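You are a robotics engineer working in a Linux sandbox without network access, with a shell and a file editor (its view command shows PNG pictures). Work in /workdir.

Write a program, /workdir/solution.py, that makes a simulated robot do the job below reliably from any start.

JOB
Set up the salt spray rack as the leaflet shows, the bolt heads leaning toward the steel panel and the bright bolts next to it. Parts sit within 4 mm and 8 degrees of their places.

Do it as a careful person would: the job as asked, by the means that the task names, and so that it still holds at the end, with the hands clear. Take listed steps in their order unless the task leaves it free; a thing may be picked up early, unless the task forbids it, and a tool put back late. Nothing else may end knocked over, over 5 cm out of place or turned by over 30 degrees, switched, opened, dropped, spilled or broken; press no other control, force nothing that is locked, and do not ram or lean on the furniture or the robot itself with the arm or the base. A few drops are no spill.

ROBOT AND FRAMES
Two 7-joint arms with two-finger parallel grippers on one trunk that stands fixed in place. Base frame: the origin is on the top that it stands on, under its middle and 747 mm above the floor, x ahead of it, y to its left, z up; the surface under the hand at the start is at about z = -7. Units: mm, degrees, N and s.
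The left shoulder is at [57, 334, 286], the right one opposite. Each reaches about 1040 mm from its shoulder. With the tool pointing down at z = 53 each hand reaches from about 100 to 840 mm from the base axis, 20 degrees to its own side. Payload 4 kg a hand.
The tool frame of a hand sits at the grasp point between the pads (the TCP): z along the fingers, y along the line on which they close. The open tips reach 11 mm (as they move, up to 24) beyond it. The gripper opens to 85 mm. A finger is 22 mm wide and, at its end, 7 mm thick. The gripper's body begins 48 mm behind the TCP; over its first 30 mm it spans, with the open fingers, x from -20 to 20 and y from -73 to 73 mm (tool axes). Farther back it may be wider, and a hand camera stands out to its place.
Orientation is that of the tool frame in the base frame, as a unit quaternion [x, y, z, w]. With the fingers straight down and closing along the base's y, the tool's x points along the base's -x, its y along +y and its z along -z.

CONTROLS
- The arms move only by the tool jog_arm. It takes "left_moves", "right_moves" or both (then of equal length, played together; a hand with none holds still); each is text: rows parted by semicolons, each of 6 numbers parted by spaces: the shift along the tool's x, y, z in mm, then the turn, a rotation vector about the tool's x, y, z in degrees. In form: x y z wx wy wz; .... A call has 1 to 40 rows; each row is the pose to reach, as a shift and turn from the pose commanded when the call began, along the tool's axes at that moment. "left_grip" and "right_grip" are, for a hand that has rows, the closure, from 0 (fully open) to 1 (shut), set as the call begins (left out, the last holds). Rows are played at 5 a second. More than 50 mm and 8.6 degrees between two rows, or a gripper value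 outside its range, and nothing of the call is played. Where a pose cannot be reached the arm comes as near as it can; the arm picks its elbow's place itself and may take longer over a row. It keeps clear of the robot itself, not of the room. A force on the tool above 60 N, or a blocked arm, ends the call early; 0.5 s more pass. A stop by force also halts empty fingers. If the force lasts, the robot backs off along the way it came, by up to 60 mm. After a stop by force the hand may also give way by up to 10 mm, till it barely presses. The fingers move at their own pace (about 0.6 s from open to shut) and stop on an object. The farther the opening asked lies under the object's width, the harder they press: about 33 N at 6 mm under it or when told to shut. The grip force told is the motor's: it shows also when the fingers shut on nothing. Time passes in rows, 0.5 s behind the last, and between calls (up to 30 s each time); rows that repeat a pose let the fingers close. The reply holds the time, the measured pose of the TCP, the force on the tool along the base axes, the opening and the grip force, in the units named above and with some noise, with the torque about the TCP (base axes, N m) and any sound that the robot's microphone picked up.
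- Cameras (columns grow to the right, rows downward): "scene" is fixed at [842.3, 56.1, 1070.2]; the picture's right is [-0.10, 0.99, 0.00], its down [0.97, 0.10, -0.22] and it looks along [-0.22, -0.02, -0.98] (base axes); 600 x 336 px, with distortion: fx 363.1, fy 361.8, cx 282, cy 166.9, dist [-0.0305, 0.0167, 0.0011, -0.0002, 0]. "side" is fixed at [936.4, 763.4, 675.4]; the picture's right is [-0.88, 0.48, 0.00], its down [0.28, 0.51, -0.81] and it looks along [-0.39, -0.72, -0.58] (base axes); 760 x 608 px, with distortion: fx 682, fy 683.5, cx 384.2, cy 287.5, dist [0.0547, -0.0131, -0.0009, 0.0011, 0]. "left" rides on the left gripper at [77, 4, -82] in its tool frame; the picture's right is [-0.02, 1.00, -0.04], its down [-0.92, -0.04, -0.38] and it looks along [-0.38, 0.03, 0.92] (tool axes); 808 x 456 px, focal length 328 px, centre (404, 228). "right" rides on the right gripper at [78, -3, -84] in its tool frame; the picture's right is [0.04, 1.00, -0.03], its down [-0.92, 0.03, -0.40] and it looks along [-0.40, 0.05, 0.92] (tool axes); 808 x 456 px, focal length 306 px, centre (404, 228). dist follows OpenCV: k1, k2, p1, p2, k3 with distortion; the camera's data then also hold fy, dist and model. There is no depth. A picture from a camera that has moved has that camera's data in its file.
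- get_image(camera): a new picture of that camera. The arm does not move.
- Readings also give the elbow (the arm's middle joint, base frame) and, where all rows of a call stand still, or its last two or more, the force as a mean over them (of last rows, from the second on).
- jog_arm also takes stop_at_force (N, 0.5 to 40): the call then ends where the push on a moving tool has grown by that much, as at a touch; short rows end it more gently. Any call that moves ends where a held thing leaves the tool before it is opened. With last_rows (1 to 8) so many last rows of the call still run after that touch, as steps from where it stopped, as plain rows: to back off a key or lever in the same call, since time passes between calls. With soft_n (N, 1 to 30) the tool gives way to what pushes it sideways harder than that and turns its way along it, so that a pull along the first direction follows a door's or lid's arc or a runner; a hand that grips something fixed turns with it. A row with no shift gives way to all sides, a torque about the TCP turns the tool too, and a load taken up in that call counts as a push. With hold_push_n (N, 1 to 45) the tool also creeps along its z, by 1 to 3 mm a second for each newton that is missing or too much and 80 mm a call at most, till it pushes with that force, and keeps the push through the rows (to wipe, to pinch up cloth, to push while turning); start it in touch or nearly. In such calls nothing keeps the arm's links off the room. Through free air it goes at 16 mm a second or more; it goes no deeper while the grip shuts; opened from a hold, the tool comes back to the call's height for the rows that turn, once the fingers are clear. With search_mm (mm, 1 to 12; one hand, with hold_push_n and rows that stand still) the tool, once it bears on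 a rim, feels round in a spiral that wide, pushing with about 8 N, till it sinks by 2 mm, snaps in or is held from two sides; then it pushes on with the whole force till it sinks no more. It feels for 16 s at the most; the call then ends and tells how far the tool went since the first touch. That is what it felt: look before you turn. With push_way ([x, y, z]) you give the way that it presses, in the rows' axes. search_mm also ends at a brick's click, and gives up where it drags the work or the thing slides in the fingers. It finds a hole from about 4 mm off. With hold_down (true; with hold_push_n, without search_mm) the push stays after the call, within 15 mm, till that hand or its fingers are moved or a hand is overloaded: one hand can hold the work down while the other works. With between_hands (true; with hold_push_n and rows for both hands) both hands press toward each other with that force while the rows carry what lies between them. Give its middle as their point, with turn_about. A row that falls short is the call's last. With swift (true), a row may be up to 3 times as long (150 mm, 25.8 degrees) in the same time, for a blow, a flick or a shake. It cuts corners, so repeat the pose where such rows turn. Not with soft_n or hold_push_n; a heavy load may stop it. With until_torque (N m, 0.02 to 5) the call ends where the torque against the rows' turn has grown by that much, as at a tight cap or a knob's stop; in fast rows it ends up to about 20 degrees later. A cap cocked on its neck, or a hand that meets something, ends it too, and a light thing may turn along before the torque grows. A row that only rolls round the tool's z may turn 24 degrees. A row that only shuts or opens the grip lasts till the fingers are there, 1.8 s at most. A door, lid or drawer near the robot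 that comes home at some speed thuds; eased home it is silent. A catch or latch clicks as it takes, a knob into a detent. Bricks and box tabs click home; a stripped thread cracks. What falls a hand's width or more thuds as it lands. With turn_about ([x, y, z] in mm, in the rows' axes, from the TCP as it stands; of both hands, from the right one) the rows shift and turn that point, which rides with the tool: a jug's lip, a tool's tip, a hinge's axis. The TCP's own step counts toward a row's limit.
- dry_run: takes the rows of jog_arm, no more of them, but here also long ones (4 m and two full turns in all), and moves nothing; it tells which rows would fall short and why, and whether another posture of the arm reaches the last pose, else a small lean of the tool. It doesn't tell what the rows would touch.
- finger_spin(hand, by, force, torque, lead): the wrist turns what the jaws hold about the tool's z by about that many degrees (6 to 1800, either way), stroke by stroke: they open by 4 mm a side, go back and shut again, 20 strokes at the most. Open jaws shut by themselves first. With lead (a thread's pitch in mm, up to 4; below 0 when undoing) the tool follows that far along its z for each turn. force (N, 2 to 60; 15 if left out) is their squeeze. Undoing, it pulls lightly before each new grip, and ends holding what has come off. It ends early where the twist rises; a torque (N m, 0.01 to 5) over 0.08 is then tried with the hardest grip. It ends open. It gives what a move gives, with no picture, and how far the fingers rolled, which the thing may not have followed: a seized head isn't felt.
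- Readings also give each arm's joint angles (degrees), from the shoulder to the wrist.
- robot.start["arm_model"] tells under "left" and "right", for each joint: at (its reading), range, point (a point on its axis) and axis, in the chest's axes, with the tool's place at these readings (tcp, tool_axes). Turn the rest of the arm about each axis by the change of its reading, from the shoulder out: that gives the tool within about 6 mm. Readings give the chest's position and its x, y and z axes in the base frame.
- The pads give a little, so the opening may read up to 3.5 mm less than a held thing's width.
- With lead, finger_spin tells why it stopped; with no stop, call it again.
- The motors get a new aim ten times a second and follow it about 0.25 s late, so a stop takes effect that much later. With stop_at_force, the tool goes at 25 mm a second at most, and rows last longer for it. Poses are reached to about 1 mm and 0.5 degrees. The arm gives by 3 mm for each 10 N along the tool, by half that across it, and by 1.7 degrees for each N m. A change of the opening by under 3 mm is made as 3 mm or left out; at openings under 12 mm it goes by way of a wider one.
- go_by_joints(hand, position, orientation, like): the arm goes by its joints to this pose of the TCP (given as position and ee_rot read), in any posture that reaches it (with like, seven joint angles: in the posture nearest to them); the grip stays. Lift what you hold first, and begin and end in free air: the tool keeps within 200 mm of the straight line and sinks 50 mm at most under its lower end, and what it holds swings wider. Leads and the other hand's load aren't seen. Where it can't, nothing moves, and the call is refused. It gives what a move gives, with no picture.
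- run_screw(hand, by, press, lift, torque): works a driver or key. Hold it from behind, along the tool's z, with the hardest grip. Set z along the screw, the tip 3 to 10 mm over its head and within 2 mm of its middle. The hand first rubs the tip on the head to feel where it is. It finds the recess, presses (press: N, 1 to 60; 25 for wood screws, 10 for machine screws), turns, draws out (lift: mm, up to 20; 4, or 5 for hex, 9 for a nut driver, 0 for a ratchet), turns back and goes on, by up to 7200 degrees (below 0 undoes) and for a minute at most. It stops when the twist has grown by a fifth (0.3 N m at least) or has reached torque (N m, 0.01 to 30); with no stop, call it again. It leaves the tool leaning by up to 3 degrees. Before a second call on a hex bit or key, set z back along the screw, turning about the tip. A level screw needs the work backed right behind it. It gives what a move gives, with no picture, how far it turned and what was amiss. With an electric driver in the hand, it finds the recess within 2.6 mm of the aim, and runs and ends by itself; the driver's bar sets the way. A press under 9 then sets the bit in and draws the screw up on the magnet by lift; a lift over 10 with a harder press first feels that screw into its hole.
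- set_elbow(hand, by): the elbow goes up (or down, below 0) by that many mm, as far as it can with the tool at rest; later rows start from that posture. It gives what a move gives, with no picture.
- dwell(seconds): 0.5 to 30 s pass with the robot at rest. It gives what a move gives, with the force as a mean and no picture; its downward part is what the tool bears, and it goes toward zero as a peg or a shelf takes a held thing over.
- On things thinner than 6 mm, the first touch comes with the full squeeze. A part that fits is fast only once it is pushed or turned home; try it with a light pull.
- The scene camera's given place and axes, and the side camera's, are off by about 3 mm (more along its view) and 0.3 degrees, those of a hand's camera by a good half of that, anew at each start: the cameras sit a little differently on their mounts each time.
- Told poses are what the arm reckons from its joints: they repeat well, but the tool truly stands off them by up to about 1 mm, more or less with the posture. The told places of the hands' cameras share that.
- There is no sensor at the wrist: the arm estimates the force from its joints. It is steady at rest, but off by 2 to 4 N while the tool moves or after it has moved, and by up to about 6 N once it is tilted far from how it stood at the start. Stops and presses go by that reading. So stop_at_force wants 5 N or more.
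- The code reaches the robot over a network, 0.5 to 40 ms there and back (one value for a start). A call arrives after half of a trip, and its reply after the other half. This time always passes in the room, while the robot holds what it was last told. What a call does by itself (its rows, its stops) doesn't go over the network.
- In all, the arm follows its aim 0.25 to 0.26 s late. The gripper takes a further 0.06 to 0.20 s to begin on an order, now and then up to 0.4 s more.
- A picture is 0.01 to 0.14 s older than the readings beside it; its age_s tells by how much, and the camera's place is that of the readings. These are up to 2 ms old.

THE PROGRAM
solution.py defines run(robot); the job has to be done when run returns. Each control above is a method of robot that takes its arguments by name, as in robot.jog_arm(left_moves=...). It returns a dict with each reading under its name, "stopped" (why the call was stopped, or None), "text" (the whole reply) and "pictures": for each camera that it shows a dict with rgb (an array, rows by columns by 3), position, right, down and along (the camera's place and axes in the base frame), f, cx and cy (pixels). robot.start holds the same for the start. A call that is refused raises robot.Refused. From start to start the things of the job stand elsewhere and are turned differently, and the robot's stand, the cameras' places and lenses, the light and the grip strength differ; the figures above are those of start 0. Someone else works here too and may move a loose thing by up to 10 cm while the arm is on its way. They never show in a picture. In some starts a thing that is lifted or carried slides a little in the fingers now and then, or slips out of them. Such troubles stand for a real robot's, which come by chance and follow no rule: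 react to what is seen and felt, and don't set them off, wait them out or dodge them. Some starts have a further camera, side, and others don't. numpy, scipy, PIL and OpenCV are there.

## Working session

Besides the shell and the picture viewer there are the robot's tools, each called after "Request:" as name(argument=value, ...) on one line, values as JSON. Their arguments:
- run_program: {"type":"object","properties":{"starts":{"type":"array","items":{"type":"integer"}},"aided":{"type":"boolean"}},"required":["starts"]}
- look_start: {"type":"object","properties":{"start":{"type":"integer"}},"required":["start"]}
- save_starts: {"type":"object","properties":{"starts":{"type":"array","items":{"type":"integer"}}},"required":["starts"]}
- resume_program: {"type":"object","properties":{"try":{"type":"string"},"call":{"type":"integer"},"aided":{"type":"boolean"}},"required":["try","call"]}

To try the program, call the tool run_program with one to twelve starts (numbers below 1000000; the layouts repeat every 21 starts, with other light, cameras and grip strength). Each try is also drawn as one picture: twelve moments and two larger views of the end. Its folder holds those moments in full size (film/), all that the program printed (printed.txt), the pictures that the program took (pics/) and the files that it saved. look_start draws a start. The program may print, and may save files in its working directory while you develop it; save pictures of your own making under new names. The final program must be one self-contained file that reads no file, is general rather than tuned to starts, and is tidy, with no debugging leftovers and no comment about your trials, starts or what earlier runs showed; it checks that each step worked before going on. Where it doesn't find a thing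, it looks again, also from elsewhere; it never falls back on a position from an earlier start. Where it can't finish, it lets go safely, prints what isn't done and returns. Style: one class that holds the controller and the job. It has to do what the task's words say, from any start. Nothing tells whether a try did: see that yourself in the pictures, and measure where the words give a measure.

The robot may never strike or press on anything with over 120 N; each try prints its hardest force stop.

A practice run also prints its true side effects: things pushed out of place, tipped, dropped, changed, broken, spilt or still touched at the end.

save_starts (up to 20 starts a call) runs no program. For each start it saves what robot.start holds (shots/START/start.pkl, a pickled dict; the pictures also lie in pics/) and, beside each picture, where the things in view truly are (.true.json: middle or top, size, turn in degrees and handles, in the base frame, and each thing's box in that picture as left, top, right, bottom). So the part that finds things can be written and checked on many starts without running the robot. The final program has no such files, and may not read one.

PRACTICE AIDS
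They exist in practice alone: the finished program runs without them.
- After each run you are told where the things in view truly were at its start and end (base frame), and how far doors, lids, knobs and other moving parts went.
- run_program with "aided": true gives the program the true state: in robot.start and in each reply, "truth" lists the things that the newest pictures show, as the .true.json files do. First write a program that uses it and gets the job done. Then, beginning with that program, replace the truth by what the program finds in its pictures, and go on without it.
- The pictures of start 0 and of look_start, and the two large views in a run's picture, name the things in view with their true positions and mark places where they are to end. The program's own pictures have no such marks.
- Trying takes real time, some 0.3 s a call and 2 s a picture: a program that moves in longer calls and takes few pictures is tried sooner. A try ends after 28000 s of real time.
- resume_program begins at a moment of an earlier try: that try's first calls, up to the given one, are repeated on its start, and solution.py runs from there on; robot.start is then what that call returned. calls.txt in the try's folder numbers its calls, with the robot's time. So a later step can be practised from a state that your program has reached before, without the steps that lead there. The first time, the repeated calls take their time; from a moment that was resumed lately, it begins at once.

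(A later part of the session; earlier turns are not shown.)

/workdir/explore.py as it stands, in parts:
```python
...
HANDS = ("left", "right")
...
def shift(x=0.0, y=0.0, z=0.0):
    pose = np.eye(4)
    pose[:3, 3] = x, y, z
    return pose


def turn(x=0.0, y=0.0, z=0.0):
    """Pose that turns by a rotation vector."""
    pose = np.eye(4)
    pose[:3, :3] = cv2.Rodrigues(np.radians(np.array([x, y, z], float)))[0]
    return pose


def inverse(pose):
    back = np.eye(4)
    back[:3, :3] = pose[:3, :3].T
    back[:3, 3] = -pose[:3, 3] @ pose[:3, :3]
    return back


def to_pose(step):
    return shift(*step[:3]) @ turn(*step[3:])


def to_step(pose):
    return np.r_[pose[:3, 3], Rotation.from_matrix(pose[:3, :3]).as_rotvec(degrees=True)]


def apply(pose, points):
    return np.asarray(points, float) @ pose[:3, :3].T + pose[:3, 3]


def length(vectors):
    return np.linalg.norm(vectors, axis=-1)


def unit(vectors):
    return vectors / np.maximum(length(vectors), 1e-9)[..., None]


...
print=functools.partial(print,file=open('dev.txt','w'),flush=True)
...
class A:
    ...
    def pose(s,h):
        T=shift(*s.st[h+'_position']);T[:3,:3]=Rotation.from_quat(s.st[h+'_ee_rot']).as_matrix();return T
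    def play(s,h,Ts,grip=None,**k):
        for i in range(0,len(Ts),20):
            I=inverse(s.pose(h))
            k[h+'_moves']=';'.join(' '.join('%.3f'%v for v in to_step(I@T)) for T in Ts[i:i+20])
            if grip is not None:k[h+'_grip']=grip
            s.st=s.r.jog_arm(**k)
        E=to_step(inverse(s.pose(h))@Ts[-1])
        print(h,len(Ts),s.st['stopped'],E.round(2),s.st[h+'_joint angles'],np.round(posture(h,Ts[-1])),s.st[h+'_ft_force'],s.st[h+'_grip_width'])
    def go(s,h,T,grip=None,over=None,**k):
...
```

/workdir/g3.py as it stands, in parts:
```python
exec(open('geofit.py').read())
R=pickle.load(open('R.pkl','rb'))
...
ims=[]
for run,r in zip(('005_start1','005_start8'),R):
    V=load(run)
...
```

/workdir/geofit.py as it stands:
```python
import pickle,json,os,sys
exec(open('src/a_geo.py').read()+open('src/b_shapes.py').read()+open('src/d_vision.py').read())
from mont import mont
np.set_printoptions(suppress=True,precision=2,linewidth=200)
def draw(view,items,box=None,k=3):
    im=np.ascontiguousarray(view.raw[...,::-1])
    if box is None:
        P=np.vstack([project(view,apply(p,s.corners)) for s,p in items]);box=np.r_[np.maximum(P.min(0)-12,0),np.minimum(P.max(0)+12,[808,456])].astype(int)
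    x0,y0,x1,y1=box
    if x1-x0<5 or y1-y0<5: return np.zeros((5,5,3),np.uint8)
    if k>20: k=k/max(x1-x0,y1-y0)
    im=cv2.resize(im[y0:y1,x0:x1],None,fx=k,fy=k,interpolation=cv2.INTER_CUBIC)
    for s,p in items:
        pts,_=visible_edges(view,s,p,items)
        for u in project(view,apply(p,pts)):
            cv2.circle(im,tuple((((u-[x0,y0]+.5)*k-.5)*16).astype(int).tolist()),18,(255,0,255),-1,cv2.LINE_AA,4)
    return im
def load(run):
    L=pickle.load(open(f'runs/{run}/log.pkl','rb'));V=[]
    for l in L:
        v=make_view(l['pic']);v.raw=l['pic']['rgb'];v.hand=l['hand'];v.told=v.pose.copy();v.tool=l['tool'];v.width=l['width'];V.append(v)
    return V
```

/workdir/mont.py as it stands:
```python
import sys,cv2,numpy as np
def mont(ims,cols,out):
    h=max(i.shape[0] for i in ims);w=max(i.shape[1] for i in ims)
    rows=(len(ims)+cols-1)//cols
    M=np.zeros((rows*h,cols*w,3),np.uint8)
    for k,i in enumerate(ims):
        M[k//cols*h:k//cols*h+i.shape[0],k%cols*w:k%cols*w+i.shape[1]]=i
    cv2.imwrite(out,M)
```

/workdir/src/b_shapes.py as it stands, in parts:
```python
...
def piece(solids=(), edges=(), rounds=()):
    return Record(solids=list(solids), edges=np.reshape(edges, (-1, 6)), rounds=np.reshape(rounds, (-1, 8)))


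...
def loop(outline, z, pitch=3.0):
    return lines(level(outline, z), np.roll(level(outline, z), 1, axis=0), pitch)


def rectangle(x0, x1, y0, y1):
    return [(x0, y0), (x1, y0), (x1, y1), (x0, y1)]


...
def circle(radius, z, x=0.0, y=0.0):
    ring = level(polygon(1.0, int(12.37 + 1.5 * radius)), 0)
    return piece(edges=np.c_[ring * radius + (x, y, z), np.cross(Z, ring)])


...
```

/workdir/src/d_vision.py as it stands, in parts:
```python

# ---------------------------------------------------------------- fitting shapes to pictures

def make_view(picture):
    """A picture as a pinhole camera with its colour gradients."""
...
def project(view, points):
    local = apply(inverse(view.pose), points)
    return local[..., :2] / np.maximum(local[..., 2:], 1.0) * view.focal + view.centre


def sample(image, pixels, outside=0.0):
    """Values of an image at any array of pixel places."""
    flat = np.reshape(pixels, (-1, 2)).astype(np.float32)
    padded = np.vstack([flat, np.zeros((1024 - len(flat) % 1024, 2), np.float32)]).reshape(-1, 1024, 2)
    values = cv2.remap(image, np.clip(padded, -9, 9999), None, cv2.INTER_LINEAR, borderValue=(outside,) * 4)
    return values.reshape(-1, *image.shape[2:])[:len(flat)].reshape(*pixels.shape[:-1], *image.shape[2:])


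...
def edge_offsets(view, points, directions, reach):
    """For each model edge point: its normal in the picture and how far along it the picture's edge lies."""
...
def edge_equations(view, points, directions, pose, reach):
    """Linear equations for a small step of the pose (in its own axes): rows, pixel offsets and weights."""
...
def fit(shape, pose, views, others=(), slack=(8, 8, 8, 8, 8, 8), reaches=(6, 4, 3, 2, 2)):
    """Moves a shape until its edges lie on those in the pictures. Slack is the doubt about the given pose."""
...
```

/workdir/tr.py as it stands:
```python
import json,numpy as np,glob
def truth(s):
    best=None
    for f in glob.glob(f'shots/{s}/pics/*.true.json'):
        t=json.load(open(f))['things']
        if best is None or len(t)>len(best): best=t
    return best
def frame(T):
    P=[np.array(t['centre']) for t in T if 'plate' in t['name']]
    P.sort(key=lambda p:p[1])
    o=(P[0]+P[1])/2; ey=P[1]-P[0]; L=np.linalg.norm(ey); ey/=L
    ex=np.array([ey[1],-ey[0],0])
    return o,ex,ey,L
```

View /workdir/v/a.png

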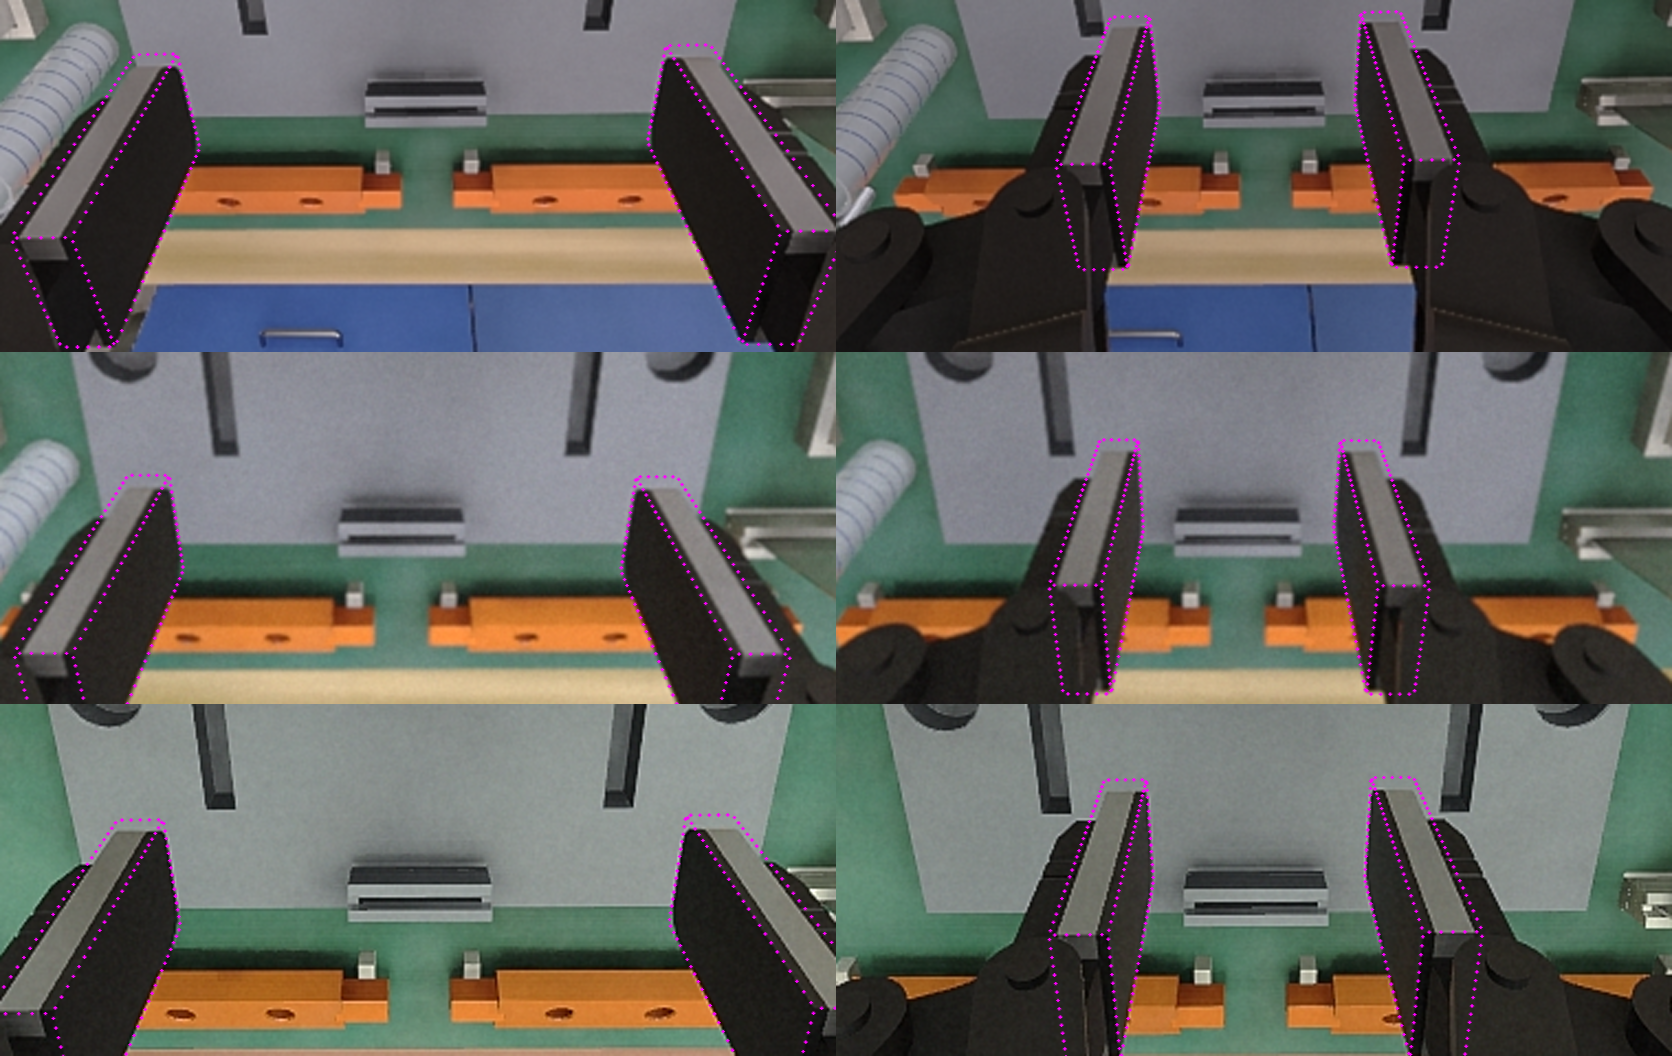

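```bash
cd /workdir; cat > g4.py <<'E'
exec(open('geofit.py').read())
import tr
V=[]
for s in range(40):
    d=pickle.load(open(f'shots/{s}/start.pkl','rb'))
    for h in HANDS:
        v=make_view(d['pictures'][h]);v.raw=d['pictures'][h]['rgb']
        T=shift(*d[h+'_position']);T[:3,:3]=Rotation.from_quat(d[h+'_ee_rot']).as_matrix()
        v.pose=inverse(T)@v.pose;v.w=d[h+'_grip_width'];v.d=np.zeros(6);v.m=v.pose.copy();V.append(v)
print(np.mean([to_step(v.pose) for v in V],0),np.std([to_step(v.pose) for v in V],0),np.ptp([v.w for v in V]),np.percentile([v.faint for v in V],[10,50,90,100]))
g=np.array([1.3,6.8,6.5,-27,10.5,-11.]);
def model(g,w):
    a,b,t,r,tip,far=g;S=[];E=[];n=[]
    P=[];D=[]
    for s in(1,-1):
        for p,q,k in(((11,a,-25),(11,a,4),14),((11,b,-25),(11,b,-10),7),((11,2,t),(11,6,t),4),((11,2,r),(11,6,r),4),((-6,0,tip),(6,0,tip),7),((far,0,-15),(far,0,4),9)):
            p,q=[np.array([x,s*(y+w/2),z]) for x,y,z in(p,q)]
            P+=list(np.linspace(p,q,k));D+=[unit(q-p)]*k
    return np.array(P),np.array(D)
for v in V:
    F=piece(edges=np.c_[model(g,v.w)]);F.low=F.high=np.zeros((0,3));F.planes=[]
    best=max((fit(F,shift(x,y,z),[v],slack=(3,3,3,.01,.01,.01),reaches=(5,3,2,2)) for x,y,z in product((-2,2),(-2,0,2),(-2,2))),key=lambda f:f.match)
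    v.o=best.pose
for it in range(5):
    n=6+3*len(V);A=np.diag([1/4]*6+[1/4]*(n-6));b=np.r_[np.zeros(6),-np.concatenate([v.o[:3,3] for v in V])/4];res=[]
    for i,v in enumerate(V):
        P,D=model(g,v.w);rows,off,w=edge_equations(v,P,D,v.o,2);ww=w/(1+(off/.7)**2)**2
        J=np.c_[np.array([np.sum((model(g+e*1e-3,v.w)[0]-P)*rows[:,:3],1)*1e3 for e in np.eye(6)]).T,rows[:,:3]];ii=np.r_[0:6,6+3*i:9+3*i]
        A[np.ix_(ii,ii)]+=J.T@(J*ww[:,None]);b[ii]+=J.T@(ww*off);res.append(np.where(w>0,off,np.nan))
    x=np.linalg.solve(A,b);g+=x[:6]
    for i,v in enumerate(V): v.o=v.o@shift(*x[6+3*i:9+3*i])
O=np.array([v.o[:3,3] for v in V]);print(g,O.mean(0),O.std(0),np.abs(O).max(0));res=np.array(res)
print(np.nanmedian(res,0)[:45]);print(np.nanmedian(abs(res),0)[:45]);print(np.sort(np.mean(abs(res)<1,1))[::5])
# leaflets
ims=[]
for s in range(40):
    T=[t for t in tr.truth(s) if 'leaflet' in t['name']]
    if not T or len(ims)>=16 or (s>20 and s-21 in done): continue
    done=globals().get('done',[])+[s]
    t=T[0];d=pickle.load(open(f'shots/{s}/start.pkl','rb'));v=make_view(d['pictures']['side'])
    M=shift(*t['centre'])@turn(z=t['yaw']-90)
    a,b=np.meshgrid(np.linspace(-1,1,290),np.linspace(-1,1,380),indexing='ij')
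    im=sample(v.rgb,project(v,apply(M,np.stack([a*95,b*210,-a*132],-1))))[...,::-1].astype('u1').copy();cv2.putText(im,str(s),(5,20),0,.7,(0,0,255),2);ims.append(im)
mont(ims,4,'v/a.png')
E
python3 g4.py
```

```text
[ 78.9    0.36 -83.1  -20.24 -19.82  88.19] [3.3  3.23 2.18 2.74 3.05 3.32] 0.29999999999999716 [2.   2.03 2.92 3.37]
[  1.59   6.81   8.49 -25.73  11.36 -10.57] [0.45 0.77 0.  ] [1.14 1.25 1.89] [3.87 3.58 4.93]
[ 0.01  0.01  0.01  0.02  0.01  0.01 -0.02 -0.02 -0.02 -0.03 -0.03 -0.03 -0.04 -0.05  0.08  0.01  0.    0.01 -0.02  0.05  0.01  0.28 -0.19 -0.2  -0.04 -0.21 -0.   -0.01  0.15  0.06  0.    0.01  0.01
 -0.02 -0.01 -0.06  0.01  0.03  0.02  0.03  0.04  0.02  0.03  0.    0.01]
[0.1  0.09 0.08 0.08 0.09 0.08 0.09 0.07 0.08 0.07 0.08 0.09 0.08 0.08 0.12 0.08 0.08 0.06 0.07 0.07 0.07 0.43 0.27 0.34 0.23 0.26 0.18 0.22 0.22 0.11 0.13 0.15 0.14 0.16 0.13 0.14 0.09 0.08 0.1
 0.08 0.1  0.09 0.09 0.08 0.1 ]
[0.54 0.89 0.91 0.93 0.93 0.93 0.94 0.94 0.96 0.96 0.96 0.97 0.97 0.97 0.98 0.98]
```

View /workdir/v/a.png

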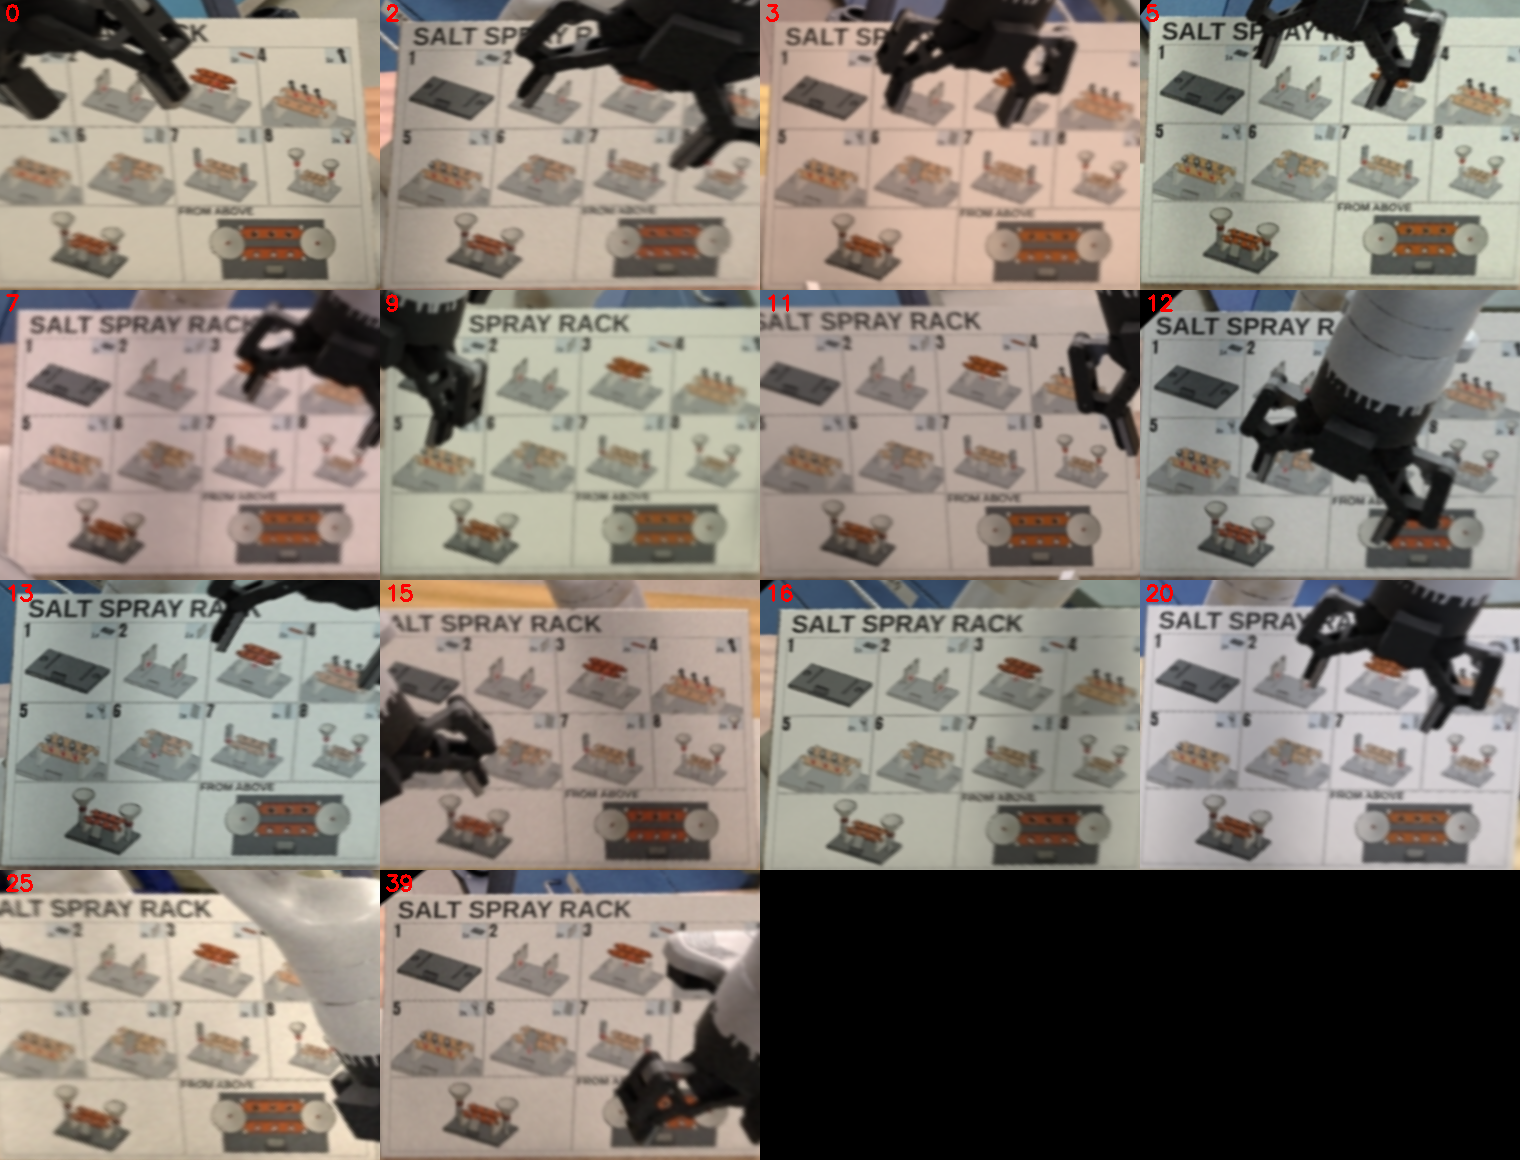

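```bash
cd /workdir; cat > g5.py <<'E'
exec(open('geofit.py').read())
R=pickle.load(open('R.pkl','rb'));r=R[1];V=[v for v in load('005_start8') if v.width>80]
for v,d in zip(V,r[3]): v.pose=v.told@r[2][v.hand]@to_pose(d)
K=r[1][0][1];s=r[0]
for z in np.arange(0,10,1.):
    out=[]
    for name in('socket','slot'):
        n=h=0
        for v in V[:11]:
            for sg in(1,-1):
                e=(circle(15.5,z,0,126.5*sg) if name=='socket' else loop(rectangle(-55.4,55.4,85*sg-6.4,85*sg+6.4),z)).edges
                eye=apply(inverse(K),v.pose[:3,3])/s;top=e[:,:3]+(eye-e[:,:3])*((18-z)/(eye[2]-z))
                k=length(top[:,:2]-[0,126.5*sg])<14.5 if name=='socket' else (abs(top[:,0])<54.4)&(abs(top[:,1]-85*sg)<5.4)
                if k.sum():
                    _,o,w=edge_offsets(v,apply(K,e[k,:3]*s),e[k,3:]@K[:3,:3].T,2);n+=k.sum();h+=np.sum((w>0)&(abs(o)<.3))
        out.append(round(h/n,2))
    print(z,*out)
cv2.imwrite('v/a.png',np.hstack([cv2.resize(V[43].raw[70:270,680:808,::-1],None,fx=3,fy=3,interpolation=2),cv2.resize(cv2.imread('runs/003_start1/pics/045_left.png')[150:350,40:240],None,fx=3,fy=3,interpolation=2),cv2.resize(cv2.imread('shots/0/pics/000_side.png')[:200,500:690],None,fx=3,fy=3,interpolation=2)]))
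E
python3 g5.py
```

```text
0.0 0.04 0.11
1.0 0.05 0.11
2.0 0.08 0.18
3.0 0.14 0.49
4.0 0.44 0.64
5.0 0.31 0.07
6.0 0.04 0.01
7.0 0.0 0.0
8.0 0.01 0.01
9.0 0.02 0.03Traceback (most recent call last):
  File "/workdir/g5.py", line 18, in <module>
    cv2.imwrite('v/a.png',np.hstack([cv2.resize(V[43].raw[70:270,680:808,::-1],None,fx=3,fy=3,interpolation=2),cv2.resize(cv2.imread('runs/003_start1/pics/045_left.png')[150:350,40:240],None,fx=3,fy=3,interpolation=2),cv2.resize(cv2.imread('shots/0/pics/000_side.png')[:200,500:690],None,fx=3,fy=3,interpolation=2)]))
                                                ~^^^^
IndexError: list index out of range
```

View /workdir/v/a.png

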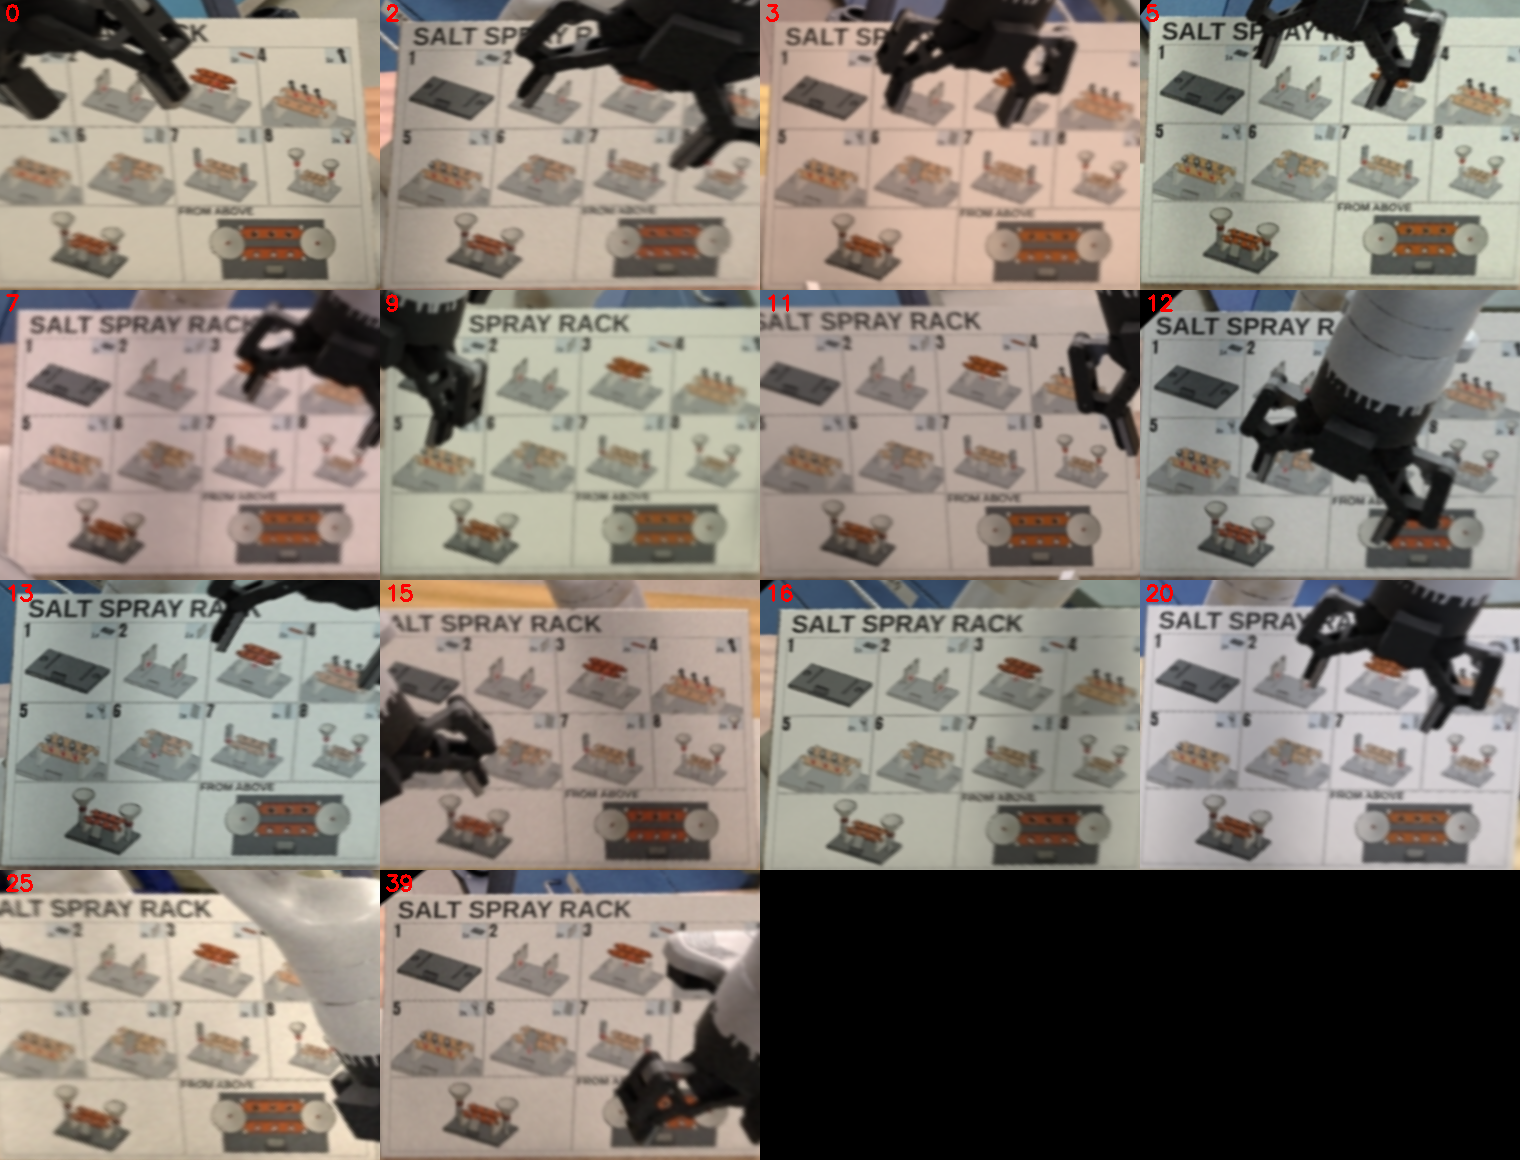

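```bash
cd /workdir; python3 -c "
import cv2,numpy as np
cv2.imwrite('v/a.png',np.hstack([cv2.resize(cv2.imread('runs/003_start1/pics/045_left.png')[200:300,95:215],None,fx=5,fy=5,interpolation=2),cv2.resize(cv2.imread('shots/0/pics/000_side.png')[:200,500:690],None,fx=2.5,fy=2.5,interpolation=2)]))"
```

```text
(no output)
```

View /workdir/v/a.png

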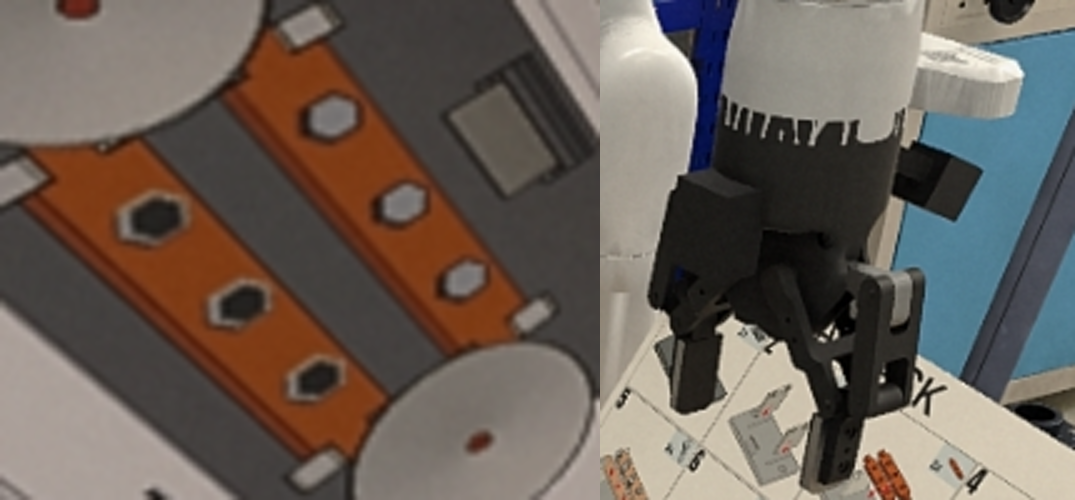

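```bash
cd /workdir && ls && wc -l src/*.py
```

```text
G.json
R.pkl
crop.py
explore.py
g1.py
g2.py
g3.py
g4.py
g5.py
geofit.py
mont.py
pics
runs
shots
show.py
solution.py
src
start0
tr.py
v
   84 src/a_geo.py
  152 src/b_shapes.py
   98 src/d_vision.py
  334 total
```

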